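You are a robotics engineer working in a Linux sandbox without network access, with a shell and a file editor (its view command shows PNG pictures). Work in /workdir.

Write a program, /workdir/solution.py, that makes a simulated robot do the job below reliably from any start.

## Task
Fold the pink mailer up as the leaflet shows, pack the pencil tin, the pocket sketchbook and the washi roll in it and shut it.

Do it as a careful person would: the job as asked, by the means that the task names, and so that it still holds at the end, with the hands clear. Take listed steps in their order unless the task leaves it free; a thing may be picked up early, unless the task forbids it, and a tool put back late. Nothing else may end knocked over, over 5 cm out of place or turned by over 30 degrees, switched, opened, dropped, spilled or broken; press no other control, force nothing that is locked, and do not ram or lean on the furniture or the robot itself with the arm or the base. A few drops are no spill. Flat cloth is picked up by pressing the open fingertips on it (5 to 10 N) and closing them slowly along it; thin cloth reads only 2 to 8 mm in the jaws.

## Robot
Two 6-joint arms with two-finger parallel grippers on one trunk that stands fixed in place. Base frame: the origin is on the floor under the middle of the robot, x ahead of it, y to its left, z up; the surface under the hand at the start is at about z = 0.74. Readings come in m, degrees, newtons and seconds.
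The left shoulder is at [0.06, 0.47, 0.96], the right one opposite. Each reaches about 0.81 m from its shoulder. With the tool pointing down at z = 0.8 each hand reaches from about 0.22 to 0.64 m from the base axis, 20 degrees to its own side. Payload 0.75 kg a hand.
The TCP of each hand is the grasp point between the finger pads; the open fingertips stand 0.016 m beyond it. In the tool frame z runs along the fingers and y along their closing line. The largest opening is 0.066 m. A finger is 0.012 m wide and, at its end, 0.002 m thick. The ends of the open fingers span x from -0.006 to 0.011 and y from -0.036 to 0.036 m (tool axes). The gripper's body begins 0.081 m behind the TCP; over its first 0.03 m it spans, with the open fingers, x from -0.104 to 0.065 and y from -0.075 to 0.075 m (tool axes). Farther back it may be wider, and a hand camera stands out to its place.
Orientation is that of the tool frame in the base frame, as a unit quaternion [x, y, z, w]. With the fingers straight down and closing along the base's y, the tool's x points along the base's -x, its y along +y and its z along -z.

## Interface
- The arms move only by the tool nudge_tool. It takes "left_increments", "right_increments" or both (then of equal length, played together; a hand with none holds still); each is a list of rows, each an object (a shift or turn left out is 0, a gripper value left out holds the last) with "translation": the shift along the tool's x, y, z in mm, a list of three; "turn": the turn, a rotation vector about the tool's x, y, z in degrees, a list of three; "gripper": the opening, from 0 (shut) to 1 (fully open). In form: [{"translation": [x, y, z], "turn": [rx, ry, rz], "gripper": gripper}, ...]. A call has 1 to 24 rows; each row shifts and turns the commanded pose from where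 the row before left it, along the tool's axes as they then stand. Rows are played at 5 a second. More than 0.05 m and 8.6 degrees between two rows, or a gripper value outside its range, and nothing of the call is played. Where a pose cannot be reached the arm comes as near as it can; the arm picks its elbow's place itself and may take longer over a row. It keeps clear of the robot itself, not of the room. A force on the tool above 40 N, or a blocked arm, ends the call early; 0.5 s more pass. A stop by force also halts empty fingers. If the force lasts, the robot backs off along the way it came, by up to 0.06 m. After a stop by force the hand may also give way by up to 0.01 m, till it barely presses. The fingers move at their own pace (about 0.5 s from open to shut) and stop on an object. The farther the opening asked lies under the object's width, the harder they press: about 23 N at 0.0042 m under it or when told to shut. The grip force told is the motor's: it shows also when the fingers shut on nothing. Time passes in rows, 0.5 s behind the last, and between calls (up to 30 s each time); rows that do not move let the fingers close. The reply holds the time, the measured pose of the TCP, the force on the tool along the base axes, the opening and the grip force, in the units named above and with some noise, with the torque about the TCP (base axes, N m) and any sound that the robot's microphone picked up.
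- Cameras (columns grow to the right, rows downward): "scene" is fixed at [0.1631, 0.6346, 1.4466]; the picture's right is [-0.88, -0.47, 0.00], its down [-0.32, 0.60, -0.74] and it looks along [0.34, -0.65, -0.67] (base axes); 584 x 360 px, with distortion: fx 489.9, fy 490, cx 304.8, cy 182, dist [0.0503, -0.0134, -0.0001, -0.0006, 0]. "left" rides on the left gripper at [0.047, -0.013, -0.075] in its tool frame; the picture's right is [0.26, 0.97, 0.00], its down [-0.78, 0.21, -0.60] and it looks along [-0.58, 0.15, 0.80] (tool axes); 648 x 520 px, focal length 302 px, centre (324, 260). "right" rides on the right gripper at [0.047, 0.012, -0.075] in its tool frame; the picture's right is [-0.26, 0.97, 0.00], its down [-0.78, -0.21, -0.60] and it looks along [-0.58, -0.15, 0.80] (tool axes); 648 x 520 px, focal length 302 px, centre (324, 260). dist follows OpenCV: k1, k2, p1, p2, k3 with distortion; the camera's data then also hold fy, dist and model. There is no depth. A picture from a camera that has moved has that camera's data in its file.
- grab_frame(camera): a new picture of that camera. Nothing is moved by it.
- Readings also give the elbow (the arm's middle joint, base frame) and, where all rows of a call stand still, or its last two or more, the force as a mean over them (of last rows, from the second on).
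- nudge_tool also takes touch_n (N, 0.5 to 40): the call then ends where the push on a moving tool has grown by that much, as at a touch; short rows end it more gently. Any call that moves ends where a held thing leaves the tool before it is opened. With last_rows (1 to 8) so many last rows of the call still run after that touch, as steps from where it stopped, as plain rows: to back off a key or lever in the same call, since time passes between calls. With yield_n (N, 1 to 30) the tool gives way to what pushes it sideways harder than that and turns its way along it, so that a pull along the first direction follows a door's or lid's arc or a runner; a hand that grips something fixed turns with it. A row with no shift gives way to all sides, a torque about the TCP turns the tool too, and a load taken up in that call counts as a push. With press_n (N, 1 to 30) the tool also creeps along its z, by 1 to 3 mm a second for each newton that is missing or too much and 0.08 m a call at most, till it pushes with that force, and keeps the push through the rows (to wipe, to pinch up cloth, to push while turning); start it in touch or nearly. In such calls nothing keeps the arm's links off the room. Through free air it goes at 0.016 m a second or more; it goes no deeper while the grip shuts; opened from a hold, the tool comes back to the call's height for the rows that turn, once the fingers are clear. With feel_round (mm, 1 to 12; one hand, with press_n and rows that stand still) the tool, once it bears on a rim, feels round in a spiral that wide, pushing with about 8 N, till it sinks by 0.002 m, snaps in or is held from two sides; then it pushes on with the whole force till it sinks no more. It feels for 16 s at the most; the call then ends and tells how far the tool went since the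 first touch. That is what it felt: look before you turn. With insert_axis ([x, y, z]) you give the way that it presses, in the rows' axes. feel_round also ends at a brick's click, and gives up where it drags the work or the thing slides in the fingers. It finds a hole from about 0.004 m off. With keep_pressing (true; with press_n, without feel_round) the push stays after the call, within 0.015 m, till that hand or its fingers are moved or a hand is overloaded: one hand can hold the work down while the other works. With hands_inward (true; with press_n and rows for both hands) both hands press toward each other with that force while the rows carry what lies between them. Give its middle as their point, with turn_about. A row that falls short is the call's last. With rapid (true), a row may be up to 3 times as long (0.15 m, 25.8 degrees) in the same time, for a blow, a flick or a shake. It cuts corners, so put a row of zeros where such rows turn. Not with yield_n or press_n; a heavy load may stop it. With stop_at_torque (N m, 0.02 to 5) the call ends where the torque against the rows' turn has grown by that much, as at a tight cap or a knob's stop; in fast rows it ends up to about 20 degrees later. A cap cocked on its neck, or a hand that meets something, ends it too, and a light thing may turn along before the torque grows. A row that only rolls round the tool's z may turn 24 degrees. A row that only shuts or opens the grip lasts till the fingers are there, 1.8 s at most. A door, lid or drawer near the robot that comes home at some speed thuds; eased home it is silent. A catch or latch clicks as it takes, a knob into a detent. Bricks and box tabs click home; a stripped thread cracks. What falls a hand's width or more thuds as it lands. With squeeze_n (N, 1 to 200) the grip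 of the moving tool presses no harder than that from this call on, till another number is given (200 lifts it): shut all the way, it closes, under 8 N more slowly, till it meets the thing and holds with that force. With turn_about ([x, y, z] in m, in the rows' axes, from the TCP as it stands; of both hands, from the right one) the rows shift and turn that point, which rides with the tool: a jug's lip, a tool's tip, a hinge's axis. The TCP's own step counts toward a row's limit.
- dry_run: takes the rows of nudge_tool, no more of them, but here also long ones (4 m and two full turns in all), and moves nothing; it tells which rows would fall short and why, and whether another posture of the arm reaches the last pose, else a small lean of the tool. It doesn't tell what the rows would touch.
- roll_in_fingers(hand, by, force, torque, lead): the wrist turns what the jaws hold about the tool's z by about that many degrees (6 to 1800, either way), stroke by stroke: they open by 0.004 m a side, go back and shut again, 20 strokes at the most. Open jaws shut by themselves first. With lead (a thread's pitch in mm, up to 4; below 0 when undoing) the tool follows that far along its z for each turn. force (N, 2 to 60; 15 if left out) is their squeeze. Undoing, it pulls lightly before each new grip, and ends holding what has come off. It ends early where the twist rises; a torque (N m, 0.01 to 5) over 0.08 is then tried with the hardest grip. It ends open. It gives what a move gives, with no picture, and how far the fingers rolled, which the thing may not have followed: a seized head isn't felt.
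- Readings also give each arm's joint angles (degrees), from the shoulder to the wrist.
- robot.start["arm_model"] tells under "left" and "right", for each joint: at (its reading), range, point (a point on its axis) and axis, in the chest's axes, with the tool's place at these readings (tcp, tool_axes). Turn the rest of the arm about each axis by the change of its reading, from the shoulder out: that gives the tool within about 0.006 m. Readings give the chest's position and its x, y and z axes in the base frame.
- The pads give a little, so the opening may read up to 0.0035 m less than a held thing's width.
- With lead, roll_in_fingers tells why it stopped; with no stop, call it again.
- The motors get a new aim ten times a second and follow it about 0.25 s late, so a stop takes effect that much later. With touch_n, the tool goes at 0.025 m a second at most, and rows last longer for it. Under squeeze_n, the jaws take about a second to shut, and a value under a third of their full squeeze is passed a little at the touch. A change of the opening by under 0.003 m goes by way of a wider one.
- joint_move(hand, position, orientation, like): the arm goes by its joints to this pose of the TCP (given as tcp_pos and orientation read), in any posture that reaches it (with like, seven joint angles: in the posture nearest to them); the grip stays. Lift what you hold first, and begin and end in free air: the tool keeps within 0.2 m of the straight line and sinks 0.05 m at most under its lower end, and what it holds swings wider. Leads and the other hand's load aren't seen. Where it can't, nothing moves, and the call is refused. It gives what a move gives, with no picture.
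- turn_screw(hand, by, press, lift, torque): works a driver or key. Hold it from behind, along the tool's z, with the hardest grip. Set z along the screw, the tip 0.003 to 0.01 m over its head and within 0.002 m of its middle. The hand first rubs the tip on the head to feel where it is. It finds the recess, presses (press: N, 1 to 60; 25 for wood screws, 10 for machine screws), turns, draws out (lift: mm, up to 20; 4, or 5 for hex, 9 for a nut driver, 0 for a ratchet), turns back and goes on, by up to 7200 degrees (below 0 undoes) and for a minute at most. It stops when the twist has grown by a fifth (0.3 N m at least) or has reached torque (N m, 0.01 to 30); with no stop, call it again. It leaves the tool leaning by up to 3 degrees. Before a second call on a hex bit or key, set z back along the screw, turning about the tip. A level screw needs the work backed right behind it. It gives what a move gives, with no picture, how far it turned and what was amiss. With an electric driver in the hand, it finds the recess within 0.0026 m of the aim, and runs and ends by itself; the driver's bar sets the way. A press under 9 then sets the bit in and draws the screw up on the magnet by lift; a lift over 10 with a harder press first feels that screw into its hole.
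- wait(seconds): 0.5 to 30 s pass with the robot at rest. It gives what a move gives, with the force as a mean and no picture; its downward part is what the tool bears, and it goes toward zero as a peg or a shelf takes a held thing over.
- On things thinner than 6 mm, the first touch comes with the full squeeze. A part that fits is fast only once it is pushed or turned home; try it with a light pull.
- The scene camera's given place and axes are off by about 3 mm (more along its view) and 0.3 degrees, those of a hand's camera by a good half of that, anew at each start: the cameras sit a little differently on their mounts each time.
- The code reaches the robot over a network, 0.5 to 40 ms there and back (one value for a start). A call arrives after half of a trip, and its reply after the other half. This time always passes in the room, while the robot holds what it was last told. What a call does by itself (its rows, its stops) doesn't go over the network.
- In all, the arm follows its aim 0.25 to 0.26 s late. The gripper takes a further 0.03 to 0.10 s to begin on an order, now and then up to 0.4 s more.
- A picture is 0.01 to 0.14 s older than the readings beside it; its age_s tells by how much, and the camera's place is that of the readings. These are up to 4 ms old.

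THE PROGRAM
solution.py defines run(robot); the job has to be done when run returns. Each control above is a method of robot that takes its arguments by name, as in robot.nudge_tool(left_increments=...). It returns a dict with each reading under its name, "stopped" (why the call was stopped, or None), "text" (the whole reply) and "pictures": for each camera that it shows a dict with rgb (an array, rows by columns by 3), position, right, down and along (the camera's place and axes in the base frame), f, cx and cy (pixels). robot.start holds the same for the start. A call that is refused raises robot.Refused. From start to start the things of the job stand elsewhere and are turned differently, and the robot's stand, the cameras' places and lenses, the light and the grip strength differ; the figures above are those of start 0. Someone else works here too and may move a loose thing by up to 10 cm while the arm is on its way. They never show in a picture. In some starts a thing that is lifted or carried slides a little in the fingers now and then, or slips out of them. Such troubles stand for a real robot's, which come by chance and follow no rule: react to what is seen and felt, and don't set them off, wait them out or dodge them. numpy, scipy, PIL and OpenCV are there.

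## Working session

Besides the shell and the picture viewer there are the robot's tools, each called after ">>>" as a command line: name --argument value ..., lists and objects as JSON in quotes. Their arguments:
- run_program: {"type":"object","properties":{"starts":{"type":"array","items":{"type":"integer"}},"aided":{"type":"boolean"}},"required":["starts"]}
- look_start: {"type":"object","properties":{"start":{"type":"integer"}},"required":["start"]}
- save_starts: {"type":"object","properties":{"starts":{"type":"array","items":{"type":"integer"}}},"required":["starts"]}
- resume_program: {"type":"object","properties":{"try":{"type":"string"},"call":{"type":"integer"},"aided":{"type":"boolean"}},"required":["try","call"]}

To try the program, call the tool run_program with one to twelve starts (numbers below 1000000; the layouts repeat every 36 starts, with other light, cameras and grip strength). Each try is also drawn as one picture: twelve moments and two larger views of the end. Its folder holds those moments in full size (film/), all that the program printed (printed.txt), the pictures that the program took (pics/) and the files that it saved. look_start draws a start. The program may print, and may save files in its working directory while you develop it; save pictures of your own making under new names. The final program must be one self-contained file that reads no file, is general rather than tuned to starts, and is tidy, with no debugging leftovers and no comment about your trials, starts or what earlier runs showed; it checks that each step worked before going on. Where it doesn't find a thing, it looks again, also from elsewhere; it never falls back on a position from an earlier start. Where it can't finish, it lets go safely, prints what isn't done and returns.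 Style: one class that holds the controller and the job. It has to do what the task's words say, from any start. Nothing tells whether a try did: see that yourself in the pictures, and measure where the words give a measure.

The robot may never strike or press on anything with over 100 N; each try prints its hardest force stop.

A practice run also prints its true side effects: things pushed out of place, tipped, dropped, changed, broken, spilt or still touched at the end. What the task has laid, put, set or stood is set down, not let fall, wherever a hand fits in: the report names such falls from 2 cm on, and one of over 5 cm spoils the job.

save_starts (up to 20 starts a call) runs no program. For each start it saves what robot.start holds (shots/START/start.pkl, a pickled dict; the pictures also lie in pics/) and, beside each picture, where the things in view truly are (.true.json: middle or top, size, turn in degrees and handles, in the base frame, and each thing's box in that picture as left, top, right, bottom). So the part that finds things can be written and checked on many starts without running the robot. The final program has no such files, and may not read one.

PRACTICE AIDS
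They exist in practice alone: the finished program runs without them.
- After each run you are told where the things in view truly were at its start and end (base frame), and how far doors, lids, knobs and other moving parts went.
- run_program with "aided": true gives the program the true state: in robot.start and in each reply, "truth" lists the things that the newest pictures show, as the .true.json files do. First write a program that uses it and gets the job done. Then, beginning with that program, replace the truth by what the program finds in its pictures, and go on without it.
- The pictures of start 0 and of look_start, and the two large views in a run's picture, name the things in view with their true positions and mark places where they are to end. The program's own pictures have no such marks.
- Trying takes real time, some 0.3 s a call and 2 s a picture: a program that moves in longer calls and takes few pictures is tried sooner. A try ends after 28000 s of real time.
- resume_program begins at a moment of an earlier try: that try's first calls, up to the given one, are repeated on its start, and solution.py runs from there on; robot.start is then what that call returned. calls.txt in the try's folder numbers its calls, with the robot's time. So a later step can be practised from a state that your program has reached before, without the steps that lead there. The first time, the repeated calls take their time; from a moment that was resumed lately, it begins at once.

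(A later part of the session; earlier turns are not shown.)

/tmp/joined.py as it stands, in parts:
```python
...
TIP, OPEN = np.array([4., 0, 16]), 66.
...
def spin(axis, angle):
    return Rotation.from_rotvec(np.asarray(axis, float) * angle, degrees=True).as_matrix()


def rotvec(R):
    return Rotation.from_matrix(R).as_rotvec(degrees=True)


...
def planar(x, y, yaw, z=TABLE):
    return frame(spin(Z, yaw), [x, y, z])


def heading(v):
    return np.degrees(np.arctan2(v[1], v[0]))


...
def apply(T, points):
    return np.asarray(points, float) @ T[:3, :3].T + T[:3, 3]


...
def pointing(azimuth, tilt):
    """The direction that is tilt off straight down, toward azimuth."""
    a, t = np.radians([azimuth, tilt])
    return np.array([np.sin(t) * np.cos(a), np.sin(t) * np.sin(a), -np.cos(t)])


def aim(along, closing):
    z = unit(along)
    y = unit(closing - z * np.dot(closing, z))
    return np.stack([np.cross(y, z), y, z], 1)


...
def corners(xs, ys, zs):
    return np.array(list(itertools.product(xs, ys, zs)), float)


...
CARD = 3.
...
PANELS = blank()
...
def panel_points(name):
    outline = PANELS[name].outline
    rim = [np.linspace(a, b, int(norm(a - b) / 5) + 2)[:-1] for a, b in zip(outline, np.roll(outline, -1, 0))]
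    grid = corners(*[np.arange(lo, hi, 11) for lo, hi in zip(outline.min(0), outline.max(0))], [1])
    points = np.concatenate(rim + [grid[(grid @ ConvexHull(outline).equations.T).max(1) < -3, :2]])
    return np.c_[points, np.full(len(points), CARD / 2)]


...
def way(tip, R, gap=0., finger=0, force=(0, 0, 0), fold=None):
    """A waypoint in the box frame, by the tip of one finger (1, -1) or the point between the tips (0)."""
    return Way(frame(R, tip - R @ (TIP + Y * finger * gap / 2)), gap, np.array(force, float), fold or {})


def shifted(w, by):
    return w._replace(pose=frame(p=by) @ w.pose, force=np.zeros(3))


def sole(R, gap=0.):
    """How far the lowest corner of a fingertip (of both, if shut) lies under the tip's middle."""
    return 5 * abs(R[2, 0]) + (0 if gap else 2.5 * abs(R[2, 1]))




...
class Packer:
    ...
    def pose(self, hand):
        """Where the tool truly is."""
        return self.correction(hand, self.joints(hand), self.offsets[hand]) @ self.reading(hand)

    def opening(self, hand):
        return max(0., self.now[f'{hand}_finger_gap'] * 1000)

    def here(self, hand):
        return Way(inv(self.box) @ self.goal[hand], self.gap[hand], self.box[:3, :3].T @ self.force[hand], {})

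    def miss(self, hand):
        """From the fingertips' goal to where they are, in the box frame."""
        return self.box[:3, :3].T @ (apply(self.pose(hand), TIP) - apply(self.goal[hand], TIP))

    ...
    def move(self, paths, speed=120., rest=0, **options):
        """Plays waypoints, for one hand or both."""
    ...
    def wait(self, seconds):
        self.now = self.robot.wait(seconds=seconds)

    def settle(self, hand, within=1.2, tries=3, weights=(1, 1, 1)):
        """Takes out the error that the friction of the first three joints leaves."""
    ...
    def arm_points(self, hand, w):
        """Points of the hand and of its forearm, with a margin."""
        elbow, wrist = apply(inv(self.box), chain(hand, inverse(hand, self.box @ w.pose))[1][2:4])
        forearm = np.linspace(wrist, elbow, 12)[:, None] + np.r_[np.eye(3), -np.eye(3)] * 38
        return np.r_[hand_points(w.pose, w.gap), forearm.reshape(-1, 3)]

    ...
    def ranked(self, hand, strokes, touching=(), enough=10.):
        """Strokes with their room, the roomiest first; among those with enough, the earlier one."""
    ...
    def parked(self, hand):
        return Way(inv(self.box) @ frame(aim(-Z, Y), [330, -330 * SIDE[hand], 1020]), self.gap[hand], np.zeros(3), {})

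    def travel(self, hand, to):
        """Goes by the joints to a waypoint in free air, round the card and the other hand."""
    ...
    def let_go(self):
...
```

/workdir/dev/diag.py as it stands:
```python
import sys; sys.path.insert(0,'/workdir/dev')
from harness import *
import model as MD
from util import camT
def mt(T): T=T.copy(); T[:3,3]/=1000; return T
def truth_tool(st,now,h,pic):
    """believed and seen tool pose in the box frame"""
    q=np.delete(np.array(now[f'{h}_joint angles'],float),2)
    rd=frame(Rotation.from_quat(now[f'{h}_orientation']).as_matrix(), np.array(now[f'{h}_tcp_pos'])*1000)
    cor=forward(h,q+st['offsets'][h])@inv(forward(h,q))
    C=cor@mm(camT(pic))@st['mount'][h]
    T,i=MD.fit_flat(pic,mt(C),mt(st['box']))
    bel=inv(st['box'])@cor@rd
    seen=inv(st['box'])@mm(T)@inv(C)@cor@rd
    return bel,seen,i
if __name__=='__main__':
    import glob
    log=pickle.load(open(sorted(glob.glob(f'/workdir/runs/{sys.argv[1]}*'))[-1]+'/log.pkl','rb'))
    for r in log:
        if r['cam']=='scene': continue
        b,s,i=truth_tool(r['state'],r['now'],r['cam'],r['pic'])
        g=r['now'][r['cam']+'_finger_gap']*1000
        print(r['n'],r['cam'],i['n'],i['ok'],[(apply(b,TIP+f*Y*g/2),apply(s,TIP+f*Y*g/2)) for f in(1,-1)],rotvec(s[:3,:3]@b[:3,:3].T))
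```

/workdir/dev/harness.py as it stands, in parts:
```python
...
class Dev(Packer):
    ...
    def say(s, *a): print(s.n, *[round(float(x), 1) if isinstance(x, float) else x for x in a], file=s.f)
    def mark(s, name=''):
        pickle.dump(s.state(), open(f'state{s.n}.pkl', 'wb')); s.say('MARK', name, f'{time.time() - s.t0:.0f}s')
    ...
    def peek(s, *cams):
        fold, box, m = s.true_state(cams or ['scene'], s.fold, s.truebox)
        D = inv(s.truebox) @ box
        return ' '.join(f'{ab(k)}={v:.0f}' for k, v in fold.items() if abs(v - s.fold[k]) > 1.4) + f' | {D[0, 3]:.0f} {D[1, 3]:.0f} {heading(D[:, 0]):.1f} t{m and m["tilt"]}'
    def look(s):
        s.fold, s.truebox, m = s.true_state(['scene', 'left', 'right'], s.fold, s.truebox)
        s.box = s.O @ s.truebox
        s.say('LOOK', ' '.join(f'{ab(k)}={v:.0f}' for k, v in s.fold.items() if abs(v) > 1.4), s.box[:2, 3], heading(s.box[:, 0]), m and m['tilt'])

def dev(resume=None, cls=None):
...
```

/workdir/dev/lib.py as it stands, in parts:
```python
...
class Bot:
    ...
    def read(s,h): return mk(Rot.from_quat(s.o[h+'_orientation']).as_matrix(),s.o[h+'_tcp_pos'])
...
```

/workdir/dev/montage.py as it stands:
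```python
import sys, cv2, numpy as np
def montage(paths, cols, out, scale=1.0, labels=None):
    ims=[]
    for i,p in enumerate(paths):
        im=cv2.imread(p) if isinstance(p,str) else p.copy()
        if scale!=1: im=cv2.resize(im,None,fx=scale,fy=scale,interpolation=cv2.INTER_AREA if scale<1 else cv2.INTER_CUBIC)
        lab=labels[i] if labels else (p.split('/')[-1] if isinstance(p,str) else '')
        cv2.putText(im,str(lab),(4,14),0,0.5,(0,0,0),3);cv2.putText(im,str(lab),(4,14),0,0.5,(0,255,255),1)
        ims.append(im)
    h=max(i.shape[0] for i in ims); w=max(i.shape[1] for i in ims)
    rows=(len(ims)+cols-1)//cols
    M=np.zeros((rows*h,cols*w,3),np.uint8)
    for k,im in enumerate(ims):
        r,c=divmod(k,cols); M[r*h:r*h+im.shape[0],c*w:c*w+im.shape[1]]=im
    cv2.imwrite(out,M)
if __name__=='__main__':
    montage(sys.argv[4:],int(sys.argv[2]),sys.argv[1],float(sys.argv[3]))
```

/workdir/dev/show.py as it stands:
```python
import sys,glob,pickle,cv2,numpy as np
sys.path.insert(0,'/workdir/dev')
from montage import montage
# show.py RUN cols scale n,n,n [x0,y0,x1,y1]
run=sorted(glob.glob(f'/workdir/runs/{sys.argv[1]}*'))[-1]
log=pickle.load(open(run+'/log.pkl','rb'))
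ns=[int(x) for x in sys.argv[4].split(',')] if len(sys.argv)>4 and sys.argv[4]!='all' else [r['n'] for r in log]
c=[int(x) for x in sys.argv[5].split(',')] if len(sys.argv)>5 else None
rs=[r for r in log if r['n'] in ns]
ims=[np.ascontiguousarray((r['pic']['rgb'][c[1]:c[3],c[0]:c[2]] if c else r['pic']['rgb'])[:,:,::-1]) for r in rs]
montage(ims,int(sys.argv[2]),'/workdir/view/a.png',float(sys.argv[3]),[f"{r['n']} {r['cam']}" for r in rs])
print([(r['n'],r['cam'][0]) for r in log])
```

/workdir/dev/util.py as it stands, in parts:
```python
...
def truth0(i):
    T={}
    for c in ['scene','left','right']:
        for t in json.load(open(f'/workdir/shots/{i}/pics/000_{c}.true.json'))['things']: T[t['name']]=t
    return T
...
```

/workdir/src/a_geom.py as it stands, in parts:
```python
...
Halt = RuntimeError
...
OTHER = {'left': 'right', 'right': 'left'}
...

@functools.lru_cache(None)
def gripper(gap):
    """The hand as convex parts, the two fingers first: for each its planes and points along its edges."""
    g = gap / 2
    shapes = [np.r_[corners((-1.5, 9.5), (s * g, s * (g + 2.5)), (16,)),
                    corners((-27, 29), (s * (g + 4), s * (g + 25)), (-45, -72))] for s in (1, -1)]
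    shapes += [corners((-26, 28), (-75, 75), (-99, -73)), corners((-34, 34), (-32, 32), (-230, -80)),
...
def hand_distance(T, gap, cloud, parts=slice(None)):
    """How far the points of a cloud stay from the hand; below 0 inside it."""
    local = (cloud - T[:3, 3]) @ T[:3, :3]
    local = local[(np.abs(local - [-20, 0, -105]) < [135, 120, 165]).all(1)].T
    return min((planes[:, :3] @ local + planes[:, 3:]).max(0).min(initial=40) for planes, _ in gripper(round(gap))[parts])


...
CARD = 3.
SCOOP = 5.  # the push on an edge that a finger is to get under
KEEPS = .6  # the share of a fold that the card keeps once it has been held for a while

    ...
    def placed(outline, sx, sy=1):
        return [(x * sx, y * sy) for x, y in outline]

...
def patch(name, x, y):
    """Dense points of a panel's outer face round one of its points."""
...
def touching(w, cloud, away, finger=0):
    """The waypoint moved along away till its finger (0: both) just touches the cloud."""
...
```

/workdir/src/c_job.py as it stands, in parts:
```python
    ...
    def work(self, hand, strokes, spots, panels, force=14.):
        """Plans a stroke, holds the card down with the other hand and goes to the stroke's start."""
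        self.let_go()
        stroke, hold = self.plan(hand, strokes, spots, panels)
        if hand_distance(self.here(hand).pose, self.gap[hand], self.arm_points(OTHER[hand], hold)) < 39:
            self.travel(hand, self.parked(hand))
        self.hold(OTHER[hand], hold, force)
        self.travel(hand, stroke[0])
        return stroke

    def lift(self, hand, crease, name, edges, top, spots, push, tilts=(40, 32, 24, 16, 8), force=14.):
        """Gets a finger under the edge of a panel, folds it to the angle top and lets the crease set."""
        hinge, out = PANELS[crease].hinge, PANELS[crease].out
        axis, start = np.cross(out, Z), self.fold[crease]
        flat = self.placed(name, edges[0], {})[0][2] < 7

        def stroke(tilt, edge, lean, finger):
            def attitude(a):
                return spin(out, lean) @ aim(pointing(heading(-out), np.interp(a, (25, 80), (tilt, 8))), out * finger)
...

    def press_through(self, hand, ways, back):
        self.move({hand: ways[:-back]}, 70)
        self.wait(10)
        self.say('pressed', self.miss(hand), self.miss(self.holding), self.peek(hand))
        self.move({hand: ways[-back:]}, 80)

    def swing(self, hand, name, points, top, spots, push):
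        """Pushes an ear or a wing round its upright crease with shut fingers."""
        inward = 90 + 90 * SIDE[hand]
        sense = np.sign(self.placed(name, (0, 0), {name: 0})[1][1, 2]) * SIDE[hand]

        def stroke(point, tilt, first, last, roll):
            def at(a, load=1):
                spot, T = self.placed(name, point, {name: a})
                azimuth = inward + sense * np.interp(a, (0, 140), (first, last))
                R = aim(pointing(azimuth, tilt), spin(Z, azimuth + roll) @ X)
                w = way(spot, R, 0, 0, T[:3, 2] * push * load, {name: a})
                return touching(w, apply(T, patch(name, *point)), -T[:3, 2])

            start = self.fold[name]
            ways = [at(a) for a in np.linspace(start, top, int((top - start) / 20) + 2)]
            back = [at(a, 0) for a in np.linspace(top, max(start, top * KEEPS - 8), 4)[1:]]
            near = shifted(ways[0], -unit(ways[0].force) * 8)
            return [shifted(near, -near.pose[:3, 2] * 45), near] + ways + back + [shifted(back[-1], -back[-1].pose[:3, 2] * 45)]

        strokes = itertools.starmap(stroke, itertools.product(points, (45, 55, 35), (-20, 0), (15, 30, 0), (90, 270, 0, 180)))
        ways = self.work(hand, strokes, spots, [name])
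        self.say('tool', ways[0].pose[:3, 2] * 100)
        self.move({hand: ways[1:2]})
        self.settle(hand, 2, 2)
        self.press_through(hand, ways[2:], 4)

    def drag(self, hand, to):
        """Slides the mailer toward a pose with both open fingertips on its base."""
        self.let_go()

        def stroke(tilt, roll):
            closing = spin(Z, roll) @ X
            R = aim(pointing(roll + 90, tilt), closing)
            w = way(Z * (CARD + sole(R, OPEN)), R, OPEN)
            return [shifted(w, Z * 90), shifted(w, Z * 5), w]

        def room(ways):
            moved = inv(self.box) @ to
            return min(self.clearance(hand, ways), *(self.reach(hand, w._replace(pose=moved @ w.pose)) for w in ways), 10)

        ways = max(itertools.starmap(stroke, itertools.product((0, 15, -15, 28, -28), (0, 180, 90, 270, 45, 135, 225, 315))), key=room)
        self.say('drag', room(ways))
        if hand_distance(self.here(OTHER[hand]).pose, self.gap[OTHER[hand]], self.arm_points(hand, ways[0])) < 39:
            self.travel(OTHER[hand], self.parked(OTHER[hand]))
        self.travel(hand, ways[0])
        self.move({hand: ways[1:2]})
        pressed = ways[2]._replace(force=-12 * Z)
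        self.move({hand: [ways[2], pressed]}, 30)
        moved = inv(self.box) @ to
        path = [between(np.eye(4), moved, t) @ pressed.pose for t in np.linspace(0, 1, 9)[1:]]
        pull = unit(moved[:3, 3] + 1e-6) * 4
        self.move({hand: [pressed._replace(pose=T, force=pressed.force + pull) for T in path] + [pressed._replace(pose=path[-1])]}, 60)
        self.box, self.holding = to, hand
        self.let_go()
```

View /workdir/view/a.png

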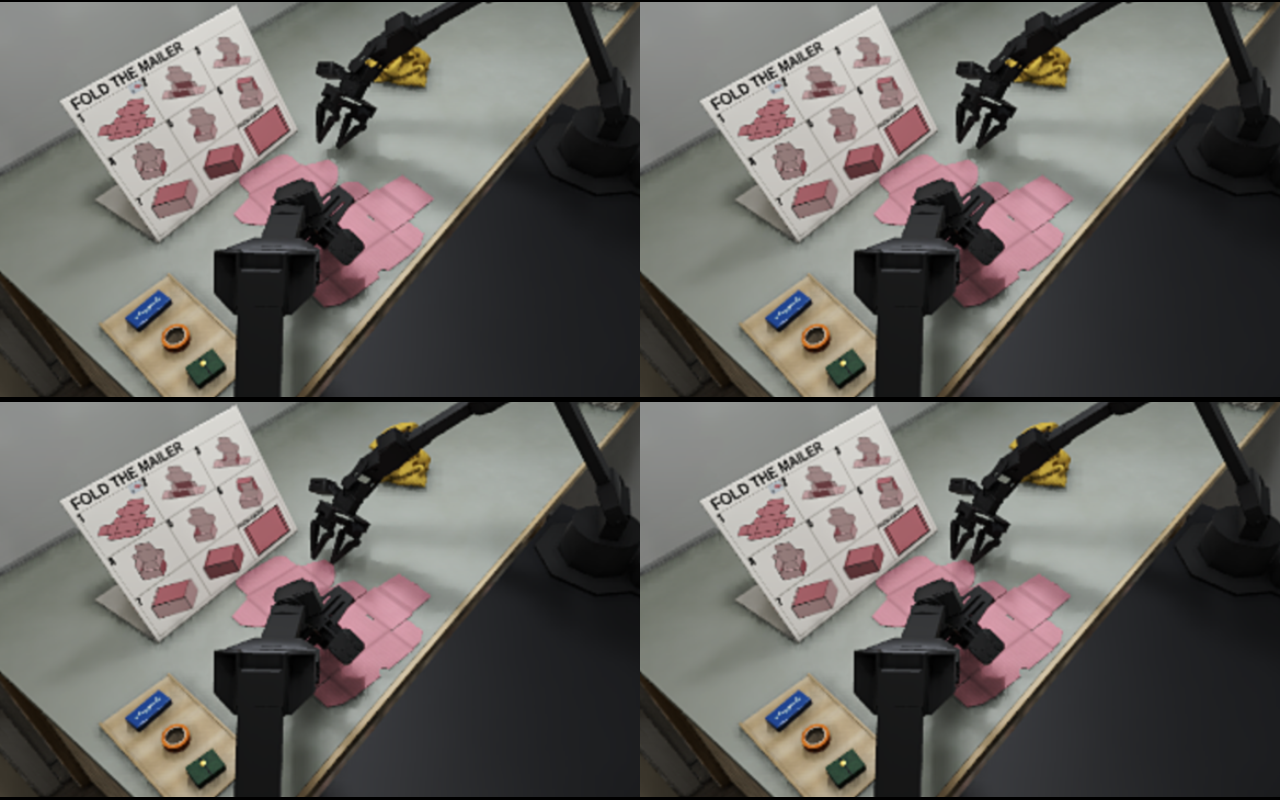

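```bash
cd /workdir; cat > solution.py <<'E'
import sys; sys.path.insert(0,'/workdir/dev')
from harness import *
def pinch(s,hand,name,edge,top,N,D,tilt0=2.2,lean=0,steps=True,margin=4):
    out=PANELS[name].out; axis=np.cross(out,Z); span=OPEN-margin
    P=np.array([*edge,CARD])-out*span
    def stroke(finger):
        R=spin(out,lean)@aim(pointing(heading(-out),tilt0),out*finger)
        p=P+Z*sole(R,OPEN)
        w=way(p,R,OPEN,-finger)
        ways=[shifted(w,Z*45),shifted(w,Z*6),w,w._replace(force=-D*Z)]
        ways+=[way(p,spin(axis,a)@R,span,-finger,-D*Z)._replace(gap=40.) for a in np.linspace(0,top,5)]
        return ways
    rated=s.ranked(hand,[stroke(1),stroke(-1)],[name])
    room,ways=rated[0]; s.say('PINCH',name,N,D,'room',room)
    s.travel(hand,ways[0]); s.move({hand:ways[1:2]}); s.settle(hand,1.2,3,(1,1,0))
    s.move({hand:ways[2:4]},30,rest=1); s.say('landed',s.miss(hand),rotvec(s.box[:3,:3].T@s.pose(hand)[:3,:3]@ways[3].pose[:3,:3].T))
    s.move({hand:ways[4:5]},30,rest=5,squeeze_n=N); s.say('closed',s.opening(hand),s.now[hand+'_grasp_force'],s.miss(hand),s.peek(hand))
    for w in ways[5:]:
        s.move({hand:[w]},30); s.say('  ',s.opening(hand),s.now[hand+'_grasp_force'],s.miss(hand),s.peek(hand))
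    s.move({hand:[ways[6],ways[6]._replace(gap=OPEN),ways[6]._replace(gap=OPEN,force=np.zeros(3))]},30,rest=2,squeeze_n=200)
    s.move({hand:[shifted(s.here(hand),Z*60)]})
    s.look()
@dev(('023_start29',43))
def run(s):
    pinch(s,'right','front wall',(40,-114.3),32,8,20); s.mark()
    pinch(s,'right','right lid wing',(125.8,174),28,8,20); s.mark()
    pinch(s,'right','right inner wall',(214,28),28,8,20); s.mark()
    pinch(s,'left','left inner wall',(-214,-28),28,8,20); s.mark()
E
```

```text
(no output)
```

>>> resume_program --try "023_start29" --call 43 --aided true

```text
start 29: the program ran to its end; ended at 86 s after 18 calls; force stops 0; side effects: none; picture: runs/035_start29/film.png
truly, at the start (base frame, m): pink mailer middle [0.366, -0.065, 0.741], turned -102.0 degrees; pencil tin middle [0.52, 0.273, 0.754], turned -90.0 degrees; pink mailer inside top [0.37, -0.066, 0.743], turned -102.0 degrees; pocket sketchbook middle [0.367, 0.285, 0.754], turned -11.0 degrees; washi roll middle [0.445, 0.279, 0.754], turned -95.0 degrees; pink mailer front wall middle [0.286, -0.048, 0.741], turned to 0.0 degrees (shut 90.0, open 0.0); pink mailer back wall middle [0.448, -0.083, 0.741], turned to -0.0 degrees (shut 90.0, open 0.0); pink mailer right outer wall middle [0.342, -0.178, 0.741], turned to -0.0 degrees (shut 90.0, open 0.0); pink mailer right front ear middle [0.265, -0.148, 0.741], turned to -0.0 degrees (shut 90.0, open 0.0); order board middle [0.445, 0.279, 0.745], turned -95.0 degrees; pink mailer left front ear middle [0.308, 0.052, 0.741], turned to -0.0 degrees (shut 90.0, open 0.0); pink mailer left outer wall middle [0.39, 0.047, 0.741], turned to -0.0 degrees (shut 90.0, open 0.0); pink mailer right back ear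 middle [0.425, -0.182, 0.741], turned to 0.0 degrees (shut 90.0, open 0.0); pink mailer right wall top middle [0.335, -0.212, 0.741], turned to -0.0 degrees (shut 90.0, open 0.0); pink mailer left back ear middle [0.468, 0.018, 0.741], turned to 0.0 degrees (shut 90.0, open 0.0); pink mailer left wall top middle [0.398, 0.081, 0.741], turned to -0.0 degrees (shut 90.0, open 0.0)
truly, at the end (base frame, m): pink mailer middle [0.366, -0.064, 0.742], turned -101.0 degrees; pencil tin middle [0.52, 0.273, 0.754], turned -90.0 degrees; pink mailer inside top [0.37, -0.064, 0.743], turned -101.0 degrees; pocket sketchbook middle [0.367, 0.285, 0.754], turned -11.0 degrees; washi roll middle [0.445, 0.279, 0.754], turned -95.0 degrees; pink mailer front wall middle [0.286, -0.048, 0.747], turned to 10.7 degrees (shut 90.0, open 0.0); pink mailer right front ear middle [0.267, -0.149, 0.747], turned to 0.1 degrees (shut 90.0, open 0.0); pink mailer right outer wall middle [0.345, -0.177, 0.742], turned to 0.1 degrees (shut 90.0, open 0.0); pink mailer left front ear middle [0.307, 0.052, 0.747], turned to 0.0 degrees (shut 90.0, open 0.0); pink mailer back wall middle [0.448, -0.08, 0.742], turned to -0.1 degrees (shut 90.0, open 0.0); pink mailer right inner wall middle [0.331, -0.244, 0.742], turned to -0.0 degrees (shut 90.0, open 0.0); pink mailer left outer wall middle [0.388, 0.049, 0.742], turned to 0.1 degrees (shut 90.0, open 0.0); pink mailer left wall top middle [0.395, 0.083, 0.742], turned to -0.0 degrees (shut 90.0, open 0.0); pink mailer left back ear middle [0.466, 0.021, 0.742], turned to 0.0 degrees (shut 90.0, open 0.0); pink mailer left inner wall middle [0.402, 0.117, 0.742], turned to -0.0 degrees (shut 90.0, open 0.0); pink mailer lid middle [0.528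, -0.095, 0.742], turned to 0.0 degrees (shut 90.0, open 0.0)
truly, parts that move: pink mailer front wall turns from 90 (shut) to 0 (open) degrees: 0 at the start, 0 to 31 on the way, 10.7 at the end; pink mailer back wall turns from 90 (shut) to 0 (open) degrees: -0 at the start, -0.2 to -0 on the way, -0.1 at the end; pink mailer right outer wall turns from 90 (shut) to 0 (open) degrees: -0 at the start, -0 to 0.1 on the way, 0.1 at the end; pink mailer right front ear turns from 90 (shut) to 0 (open) degrees: -0 at the start, -0 to 0.1 on the way, 0.1 at the end; pink mailer left front ear turns from 90 (shut) to 0 (open) degrees: -0 at the start, -0 to -0 on the way, 0 at the end; pink mailer left outer wall turns from 90 (shut) to 0 (open) degrees: -0 at the start, -0 to 0.1 on the way, 0.1 at the end; pink mailer right back ear turns from 90 (shut) to 0 (open) degrees: 0 at the start, 0 to 0 on the way, 0 at the end; pink mailer right wall top turns from 90 (shut) to 0 (open) degrees: -0 at the start, -0 to -0 on the way, -0 at the end
```

```bash
cd /workdir; ./o | grep -v travel
```

```text
43 PINCH front wall 8 20 room 10.0
46 landed [ 1.8 -0. -0.4] [ 0.2 -0.4 0.1]
48 closed 61.1 9.3 [ 1.7 -0.8 -0.7] | 0 -1 -0.1 t0
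50 61.1 9.5 [ 1.4 -0.9 -0.4] FW=8 | 0 -1 -0.1 t0
52 61.1 9.4 [ 1.3 -0.6 -0.5] FW=16 | 0 -1 -0.1 t0
53 force right [-6.9 -7.2 26.7]
54 60.6 9.0 [ 1.2 -0.3 -0.4] FW=23 | 0 -1 -0.1 t0
55 force right [-7.2 -6.8 28.6]
56 60.3 8.4 [ 0.8 -0.6 -0. ] FW=31 | 0 -1 -0.1 t0
61 LOOK FW=11 [367.6 -58.5] -100.7 0
61 MARK 16s
61 Traceback (most recent call last):
 File "/workdir/dev/harness.py", line 77, in run
 try: f(d)
 File "solution.py", line 26, in run
 pinch(s,'right','right lid wing',(125.8,174),28,8,20); s.mark()
 File "solution.py", line 14, in pinch
 room,ways=rated[0]; s.say('PINCH',name,N,D,'room',room)
IndexError: list index out of range

61 MARK end 16s
```

```bash
cd /workdir; cat > dev/t20.py <<'E'
import sys; sys.path.insert(0,'/workdir/dev')
from harness import *
from util import truth0
for i in range(36):
    T=truth0(i); m=T['pink mailer']; b=T.get('order board')
    c=np.array(b['centre'])*1000; P=apply(planar(c[0],c[1],b['yaw']),corners(np.linspace(-1,1,15)*b['size'][0]*500,np.linspace(-1,1,25)*b['size'][1]*500,[0]))
    pts=np.concatenate([panel_points(n) for n in PANELS])
    def ymax(x,yaw):
        for y in range(0,-400,-5):
            Q=apply(planar(x,y,yaw),pts)[:,:2]
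            from scipy.spatial import cKDTree
            if cKDTree(P[:,:2]).query(Q)[0].min()>14: return y
    print(i,(np.array(m['centre'][:2])*1000).astype(int),int(m['yaw']),'tray x',int(P[:,0].min()),int(P[:,0].max()),'y',int(P[:,1].min()),int(P[:,1].max()),'ymax',[ymax(x,yaw) for x,yaw in((330,-90),(400,-90),(360,-60),(360,-120))])
E
python dev/t20.py
```

```text
Traceback (most recent call last):
  File "/workdir/dev/t20.py", line 6, in <module>
    c=np.array(b['centre'])*1000; P=apply(planar(c[0],c[1],b['yaw']),corners(np.linspace(-1,1,15)*b['size'][0]*500,np.linspace(-1,1,25)*b['size'][1]*500,[0]))
               ~^^^^^^^^^^
TypeError: 'NoneType' object is not subscriptable
```

View /workdir/view/lay0.png

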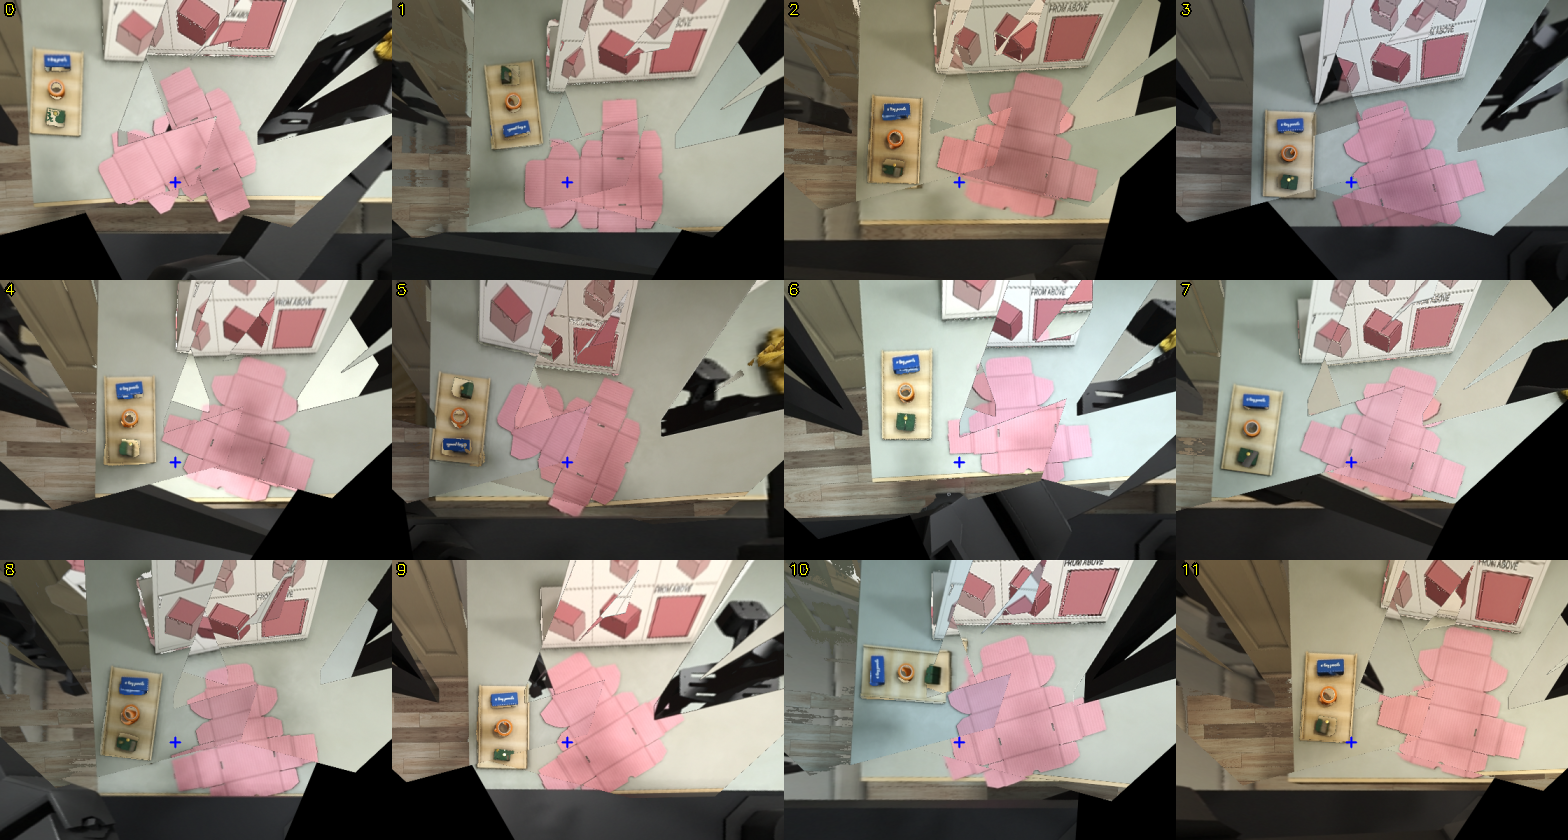

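```bash
cd /workdir; sed -i "s/    c=np.array(b\['centre'\])/    if b is None: print(i,m['centre'],m['yaw'],[(k,T[k]['centre']) for k in T if 'pink' not in k]); continue\n    c=np.array(b['centre'])/" dev/t20.py; python dev/t20.py
```

```text
0 [0.427, -0.077, 0.741] 24.0 [('pencil tin', [0.665, 0.287, 0.754]), ('pocket sketchbook', [0.511, 0.301, 0.754]), ('washi roll', [0.589, 0.294, 0.754])]
1 [0.33, -0.15, 0.741] 0.0 [('pencil tin', [0.477, 0.149, 0.754]), ('pocket sketchbook', [0.629, 0.17, 0.754]), ('washi roll', [0.552, 0.159, 0.754])]
2 [ 369 -168] -103 tray x 321 564 y 97 242 ymax [-130, -130, -120, -125]
3 [ 305 -163] -70 tray x 286 526 y 103 244 ymax [-125, -125, -120, -120]
4 [ 360 -175] -110 tray x 318 565 y 55 208 ymax [-175, -175, -155, -165]
5 [380 -73] -27 tray x 324 575 y 211 372 ymax [0, -10, 0, 0]
6 [0.388, -0.164, 0.741] -89.0 [('pencil tin', [0.583, 0.158, 0.754]), ('pocket sketchbook', [0.429, 0.167, 0.754]), ('washi roll', [0.507, 0.162, 0.754])]
7 [0.356, -0.08, 0.741] -108.0 [('pencil tin', [0.502, 0.269, 0.754]), ('pocket sketchbook', [0.349, 0.282, 0.754]), ('washi roll', [0.427, 0.276, 0.754])]
8 [ 281 -206] -77 tray x 265 524 y 33 208 ymax [-175, -190, -180, -180]
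9 [ 312 -127] -60 tray x 250 493 y 108 253 ymax [-120, -120, -110, -115]
10 [ 341 -171] -69 tray x 450 590 y 20 260 ymax [-120, -210, -200, -195]
11 [ 365 -278] -105 tray x 326 577 y -5 155 ymax [-220, -225, -215, -220]
12 [ 282 -120] -103 tray x 292 545 y 125 290 ymax [-90, -95, -85, -90]
13 [ 396 -133] -8 tray x 308 553 y 167 316 ymax [-55, -60, -50, -55]
14 [0.25, 0.024, 0.741] -96.0 [('pencil tin', [0.542, 0.284, 0.754]), ('pocket sketchbook', [0.389, 0.269, 0.754]), ('washi roll', [0.467, 0.276, 0.754])]
15 [ 382 -197] -13 tray x 430 687 y 40 213 ymax [-80, -160, -150, -150]
16 [319 -87] -69 tray x 278 527 y 134 291 ymax [-85, -90, -80, -85]
17 [0.393, -0.242, 0.741] -23.0 [('pencil tin', [0.465, 0.153, 0.754]), ('pocket sketchbook', [0.311, 0.145, 0.754]), ('washi roll', [0.389, 0.149, 0.754]), ('mailer leaflet', [0.717, -0.287, 0.873])]
18 [0.346, -0.083, 0.741] -115.0 [('pencil tin', [0.544, 0.196, 0.754]), ('pocket sketchbook', [0.393, 0.227, 0.754]), ('washi roll', [0.469, 0.211, 0.754])]
19 [ 334 -223] -118 tray x 340 589 y 35 192 ymax [-180, -185, -175, -180]
20 [0.368, -0.08, 0.741] -75.0 [('pencil tin', [0.601, 0.235, 0.754]), ('pocket sketchbook', [0.447, 0.221, 0.754]), ('washi roll', [0.525, 0.228, 0.754])]
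21 [ 365 -230] -89 tray x 304 553 y 52 209 ymax [-180, -175, -155, -165]
22 [ 297 -231] -93 tray x 262 502 y 44 185 ymax [-185, -185, -180, -180]
23 [336 -58] -105 tray x 334 585 y 201 362 ymax [-30, -30, -10, -15]
24 [ 364 -157] -98 tray x 328 571 y 106 251 ymax [-125, -125, -110, -115]
25 [337 -49] -84 tray x 328 568 y 168 309 ymax [-60, -60, -50, -55]
26 [ 430 -200] 0 tray x 368 619 y 61 222 ymax [-150, -155, -145, -145]
27 [0.386, -0.171, 0.741] -79.0 [('pencil tin', [0.547, 0.177, 0.754]), ('pocket sketchbook', [0.393, 0.172, 0.754]), ('washi roll', [0.471, 0.175, 0.754])]
28 [377  11] -45 tray x 141 404 y 178 451 ymax [-50, -10, -45, 0]
29 [366 -65] -102 tray x 319 570 y 198 359 ymax [-15, -20, -10, -15]
30 [ 401 -107] -120 tray x 344 595 y 146 307 ymax [-65, -70, -60, -65]
31 [0.286, -0.097, 0.741] -115.0 [('pencil tin', [0.472, 0.226, 0.754]), ('pocket sketchbook', [0.318, 0.231, 0.754]), ('washi roll', [0.396, 0.228, 0.754])]
32 [ 318 -171] -95 tray x 256 509 y 37 202 ymax [-180, -185, -180, -180]
33 [0.419, -0.182, 0.741] -94.0 [('pencil tin', [0.609, 0.12, 0.754]), ('pocket sketchbook', [0.455, 0.129, 0.754]), ('washi roll', [0.533, 0.125, 0.754])]
34 [0.287, -0.213, 0.741] -117.0 [('pencil tin', [0.435, 0.126, 0.754]), ('pocket sketchbook', [0.281, 0.12, 0.754]), ('washi roll', [0.359, 0.123, 0.754]), ('mailer leaflet', [0.688, -0.222, 0.873])]
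35 [0.303, -0.09, 0.741] -113.0 [('pencil tin', [0.479, 0.216, 0.754]), ('pocket sketchbook', [0.325, 0.216, 0.754]), ('washi roll', [0.403, 0.216, 0.754])]
```

```bash
cd /workdir; python - <<'E'
s=open('src/c_job.py').read()
a=s.index('    def lift(');b=s.index('    def press_through(')
new='''    def make_way(self, hand, w):
        """Parks the other hand if it is in the way of this waypoint."""
        other = OTHER[hand]
        if hand_distance(self.here(other).pose, self.gap[other], self.arm_points(hand, w)) < 39:
            self.travel(other, self.parked(other))

    def pinch(self, hands, crease, edges, panels, top=45.):
        """Starts a flat panel: one fingertip holds the card down at the crease, the other squeezes the edge and turns it up."""
        self.let_go()
        out = PANELS[crease].out

        def stroke(lean, edge, finger):
            R = spin(out, lean) @ aim(pointing(heading(-out), 2.2), out * finger)
            foot = np.array([*edge, CARD + sole(R, OPEN)]) - out * (OPEN - 4)
            down = way(foot, R, OPEN, -finger, -20 * Z)
            turned = [way(foot, spin(np.cross(out, Z), a) @ R, OPEN - 4, -finger, -20 * Z, {crease: a}) for a in np.linspace(0, top, 5)]
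            return [shifted(down, Z * 45), shifted(down, Z * 6), shifted(down, 0), down] + turned + [turned[1], shifted(turned[1], Z * 60)]

        strokes = list(itertools.starmap(stroke, itertools.product((0, 10, -10, 20, -20, 30, -30, 40, -40), edges, (1, -1))))
        options = [(*rated, hand) for hand in hands for rated in self.ranked(hand, strokes, panels)[:1]]
        if not options:
            raise Halt(f'the {crease} is out of reach')
        room, ways, hand = max(options, key=lambda option: option[0])
        self.say('pinch', hand, room, ways[0].pose[:3, 2] * 100)
        for w in ways[3], ways[-3]:
            self.make_way(hand, w)
        self.travel(hand, ways[0])
        self.move({hand: ways[1:2]})
        self.settle(hand, 1.2, 3, (1, 1, 0))
        self.move({hand: ways[2:4]}, 30, rest=1)
        self.move({hand: [ways[4]._replace(gap=40)]}, rest=5, squeeze_n=8)
        self.say('closed', self.opening(hand), self.miss(hand))
        self.move({hand: [w._replace(gap=40) for w in ways[5:-2]]}, 30)
        self.wait(4)
        self.say('turned', self.opening(hand), self.miss(hand), self.peek(hand))
        self.move({hand: [ways[-2]._replace(gap=40), ways[-2]._replace(gap=OPEN), shifted(ways[-2], 0)._replace(gap=OPEN)]}, 40, rest=2)
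        self.move({hand: [ways[-1]._replace(gap=OPEN)]}, squeeze_n=200)

    def lift(self, hand, crease, name, edges, top, spots, push, force=14.):
        """Gets a finger under the raised edge of a panel, folds the crease to the angle top and lets it set."""
        out = PANELS[crease].out
        axis, start = np.cross(out, Z), self.fold[crease]

        def stroke(tilt, edge, lean, finger):
            def under(a, load=1):
                point, T = self.placed(name, edge, {crease: a})
                slant = np.interp(a, (25, 80), (tilt, 8))
                R = spin(out, lean) @ aim(pointing(heading(-out), slant), out * finger)
                steep = spin(axis, max(a, 85 - slant))
                depth = min(11 + sole(R, OPEN), point[2] - 2.5 - sole(R, OPEN)) if a < 77 else 11 + sole(R, OPEN)
                inward = -out * np.interp(a, (20, 60), (push, 0))
                w = way(point - steep @ out * depth, R, OPEN, finger, (T[:3, 2] * push + inward) * load, {crease: a})
                return touching(w, apply(T, patch(name, *edge)), -steep[:, 2], finger)

            ways = [shifted(under(start), out * 8 + Z * 45), shifted(under(start), out * 8)]
            ways += [under(a) for a in np.linspace(start, top, int((top - start) / 12) + 2)]
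            ways += [under(a, 0) for a in np.linspace(top, max(start, top * KEEPS - 10), 5)[1:]]
            return ways + [shifted(ways[-1], out * 8 + Z * 45)]

        strokes = itertools.starmap(stroke, itertools.product((24, 8), edges, (0, 12, -12, 24, -24), (1, -1)))
        self.press_through(hand, self.work(hand, strokes, spots, [name], force), 5)

'''
s=s[:a]+new+s[b:]
s=s.replace('''    def press_through(self, hand, ways, back):
        self.move({hand: ways[:-back]}, 70)''','''    def press_through(self, hand, ways, back):
        self.say('tool', ways[0].pose[:3, 2] * 100)
        self.move({hand: ways[1:2]})
        self.settle(hand, 2, 2)
        self.move({hand: ways[2:-back]}, 70)''')
s=s.replace('''        ways = self.work(hand, strokes, spots, [name])
        self.say('tool', ways[0].pose[:3, 2] * 100)
        self.move({hand: ways[1:2]})
        self.settle(hand, 2, 2)
        self.press_through(hand, ways[2:], 4)''','''        self.press_through(hand, self.work(hand, strokes, spots, [name]), 4)''')
s=s.replace('''        if hand_distance(self.here(hand).pose, self.gap[hand], self.arm_points(OTHER[hand], hold)) < 39:
            self.travel(hand, self.parked(hand))
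''','''        self.make_way(OTHER[hand], hold)
''')
s=s.replace('''        if hand_distance(self.here(OTHER[hand]).pose, self.gap[OTHER[hand]], self.arm_points(hand, ways[0])) < 39:
            self.travel(OTHER[hand], self.parked(OTHER[hand]))
''','''        self.make_way(hand, ways[0])
''')
open('src/c_job.py','w').write(s)
g=open('src/a_geom.py').read()
g=g.replace("SCOOP = 5.  # the push on an edge that a finger is to get under\n","").replace("\n\n\n\n\n@functools","\n\n\n@functools")
open('src/a_geom.py','w').write(g)
E
cat > solution.py <<'E'
import sys; sys.path.insert(0,'/workdir/dev')
from harness import *
@dev(('023_start29',43))
def run(s):
    s.drag('right',planar(335,-120,-60)); s.look(); s.mark()
    s.drag('right',planar(335,-90,-90)); s.look(); s.mark()
    s.pinch(['right'],'back wall',[(96,111.2)],['right back ear','right lid wing','back wall','lid'],50); s.look(); s.mark()
    spots=[(-20,0),(-40,0),(-20,20),(-40,-15)]
    s.lift('right','back wall','right lid wing',[(103,196.5)],112,spots,1.)
    s.look();s.mark()
    assert s.fold['back wall']>40
    s.lift('right','back wall','right lid wing',[(103,196.5)],150,[(-138,30),(-140,15)],1.,20)
    s.look();s.mark()
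    s.pinch(['right'],'front wall',[(40,-114.3)],['front wall'],40); s.look(); s.mark()
E
```

```text
(no output)
```

>>> resume_program --try "023_start29" --call 43 --aided true

```text
start 29: the program ran to its end; ended at 175 s after 48 calls; force stops 0; side effects: parcel is still touched; picture: runs/036_start29/film.png
truly, at the start (base frame, m): pink mailer middle [0.366, -0.065, 0.741], turned -102.0 degrees; pencil tin middle [0.52, 0.273, 0.754], turned -90.0 degrees; pink mailer inside top [0.37, -0.066, 0.743], turned -102.0 degrees; pocket sketchbook middle [0.367, 0.285, 0.754], turned -11.0 degrees; washi roll middle [0.445, 0.279, 0.754], turned -95.0 degrees; pink mailer front wall middle [0.286, -0.048, 0.741], turned to 0.0 degrees (shut 90.0, open 0.0); pink mailer back wall middle [0.448, -0.083, 0.741], turned to -0.0 degrees (shut 90.0, open 0.0); pink mailer right outer wall middle [0.342, -0.178, 0.741], turned to -0.0 degrees (shut 90.0, open 0.0); pink mailer right front ear middle [0.265, -0.148, 0.741], turned to -0.0 degrees (shut 90.0, open 0.0); order board middle [0.445, 0.279, 0.745], turned -95.0 degrees; pink mailer left front ear middle [0.308, 0.052, 0.741], turned to -0.0 degrees (shut 90.0, open 0.0); pink mailer left outer wall middle [0.39, 0.047, 0.741], turned to -0.0 degrees (shut 90.0, open 0.0); pink mailer right back ear middle [0.425, -0.182, 0.741], turned to 0.0 degrees (shut 90.0, open 0.0); pink mailer right wall top middle [0.335, -0.212, 0.741], turned to -0.0 degrees (shut 90.0, open 0.0); pink mailer left back ear middle [0.468, 0.018, 0.741], turned to 0.0 degrees (shut 90.0, open 0.0); pink mailer left wall top middle [0.398, 0.081, 0.741], turned to -0.0 degrees (shut 90.0, open 0.0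)
truly, at the end (base frame, m): pink mailer middle [0.341, -0.102, 0.741], turned -94.0 degrees; pencil tin middle [0.52, 0.273, 0.754], turned -90.0 degrees; pink mailer inside top [0.345, -0.103, 0.743], turned -94.0 degrees; pocket sketchbook middle [0.367, 0.285, 0.754], turned -11.0 degrees; washi roll middle [0.445, 0.279, 0.754], turned -95.0 degrees; pink mailer front wall middle [0.258, -0.096, 0.742], turned to 0.7 degrees (shut 90.0, open 0.0); pink mailer left outer wall middle [0.349, 0.012, 0.742], turned to 0.0 degrees (shut 90.0, open 0.0); pink mailer left front ear middle [0.267, 0.006, 0.742], turned to 0.0 degrees (shut 90.0, open 0.0); pink mailer left wall top middle [0.352, 0.047, 0.742], turned to -0.0 degrees (shut 90.0, open 0.0); pink mailer back wall middle [0.424, -0.109, 0.742], turned to 0.0 degrees (shut 90.0, open 0.0); pink mailer left back ear middle [0.43, -0.006, 0.742], turned to 0.0 degrees (shut 90.0, open 0.0); pink mailer left inner wall middle [0.355, 0.081, 0.742], turned to -0.0 degrees (shut 90.0, open 0.0); pink mailer right front ear middle [0.252, -0.198, 0.742], turned to 0.3 degrees (shut 90.0, open 0.0); pink mailer right outer wall middle [0.332, -0.217, 0.742], turned to 0.0 degrees (shut 90.0, open 0.0); pink mailer right back ear middle [0.414, -0.211, 0.742], turned to 0.4 degrees (shut 90.0, open 0.0); pink mailer right lid wing middle [0.498, -0.209, 0.742], turned to -0.0 degrees (shut 90.0, open 0.0)
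truly, parts that move: pink mailer front wall turns from 90 (shut) to 0 (open) degrees: 0 at the start, 0 to 1 on the way, 0.7 at the end; pink mailer back wall turns from 90 (shut) to 0 (open) degrees: -0 at the start, -0 to 0.3 on the way, 0 at the end; pink mailer right outer wall turns from 90 (shut) to 0 (open) degrees: -0 at the start, -0 to 0.2 on the way, 0 at the end; pink mailer right front ear turns from 90 (shut) to 0 (open) degrees: -0 at the start, -0 to 0.3 on the way, 0.3 at the end; pink mailer left front ear turns from 90 (shut) to 0 (open) degrees: -0 at the start, -0 to -0 on the way, 0 at the end; pink mailer left outer wall turns from 90 (shut) to 0 (open) degrees: -0 at the start, -0 to 0.2 on the way, 0 at the end; pink mailer right back ear turns from 90 (shut) to 0 (open) degrees: 0 at the start, 0 to 0.4 on the way, 0.4 at the end; pink mailer right wall top turns from 90 (shut) to 0 (open) degrees: -0 at the start, -0 to 0.1 on the way, 0.1 at the end
```

```bash
cd /workdir; ./o | grep -v travel
```

```text
43 drag 10
53 LOOK [ 340. -103.] -92.8 0
53 MARK 11s
53 drag 10
62 LOOK [339.7 -96. ] -92.1 0
62 MARK 20s
62 pinch right 10.0 [ 0. -3.8 -99.9]
67 force right [-3.9 -2. 28. ]
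68 closed 61.7 [0.4 2.5 1. ]
71 turned 38.4 [ 2.6 -4.7 -7.6] | 1 3 -1.3 t0
76 LOOK [342.1 -96.8] -94.0 0
76 MARK 38s
76 plan right -0.2
81 tool [-20.6 -13.9 -96.9]
87 pressed [-0.3 -3.5 1.2] [-1.8 1. -0.9] | -0 0 -0.0 t0
91 LOOK [342.1 -96.8] -94.0 0
91 MARK 115s
91 Traceback (most recent call last):
 File "/workdir/dev/harness.py", line 77, in run
 try: f(d)
 File "solution.py", line 11, in run
 assert s.fold['back wall']>40
AssertionError

91 MARK end 115s
```

```bash
cd /workdir; python dev/show.py 036 3 0.8 53,62,71; python dev/diag.py 036 2>/dev/null| sed 's/array//g; s/  */ /g' | head -6
```

```text
[(51, 's'), (52, 'l'), (53, 'r'), (60, 's'), (61, 'l'), (62, 'r'), (71, 'r'), (74, 's'), (75, 'l'), (76, 'r'), (87, 'r'), (89, 's'), (90, 'l'), (91, 'r')]
52 left 20 40 [(([-397.3436, 213.8182, 267.8068]), ([-391.8183, 213.9876, 262.0367])), (([-397.3436, 213.8182, 267.8068]), ([-391.8183, 213.9876, 262.0367]))] [-1.9594 0.1822 0.6937]
53 right 18 45 [(([30.8569, -1.936 , 83.4492]), ([37.02 , 6.1161, 92.3608])), (([-35.1423, -2.1269, 83.7236]), ([-28.8134, 2.0437, 94.6789]))] [0.0324 1.7768 3.3721]
61 left 76 79 [(([-421.0862, -13.8635, 267.7905]), ([-427.0488, -30.7758, 267.9364])), (([-421.0862, -13.8635, 267.7905]), ([-427.0488, -30.7758, 267.9364]))] [-0.0904 -0.4823 1.8958]
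62 right 61 62 [(([35.7989, -1.0372, 83.7481]), ([29.186 , -5.0405, 83.4574])), (([-30.1886, 0.2358, 83.6107]), ([-36.8079, -5.884 , 83.7432]))] [0.3798 0.3661 1.8369]
71 right 110 113 [(([98.5927, 52.0252, 4.5569]), ([95.515 , 48.4109, 5.4216])), (([98.6808, 78.6253, 32.2514]), ([94.8896, 75.2639, 32.864 ]))] [-0.5369 -0.357 1.1615]
75 left 74 77 [(([-426.3909, -34.9274, 268.3819]), ([-426.23 , -47.7523, 267.1784])), (([-426.3909, -34.9274, 268.3819]), ([-426.23 , -47.7523, 267.1784]))] [-0.0989 -0.5169 1.7479]
```

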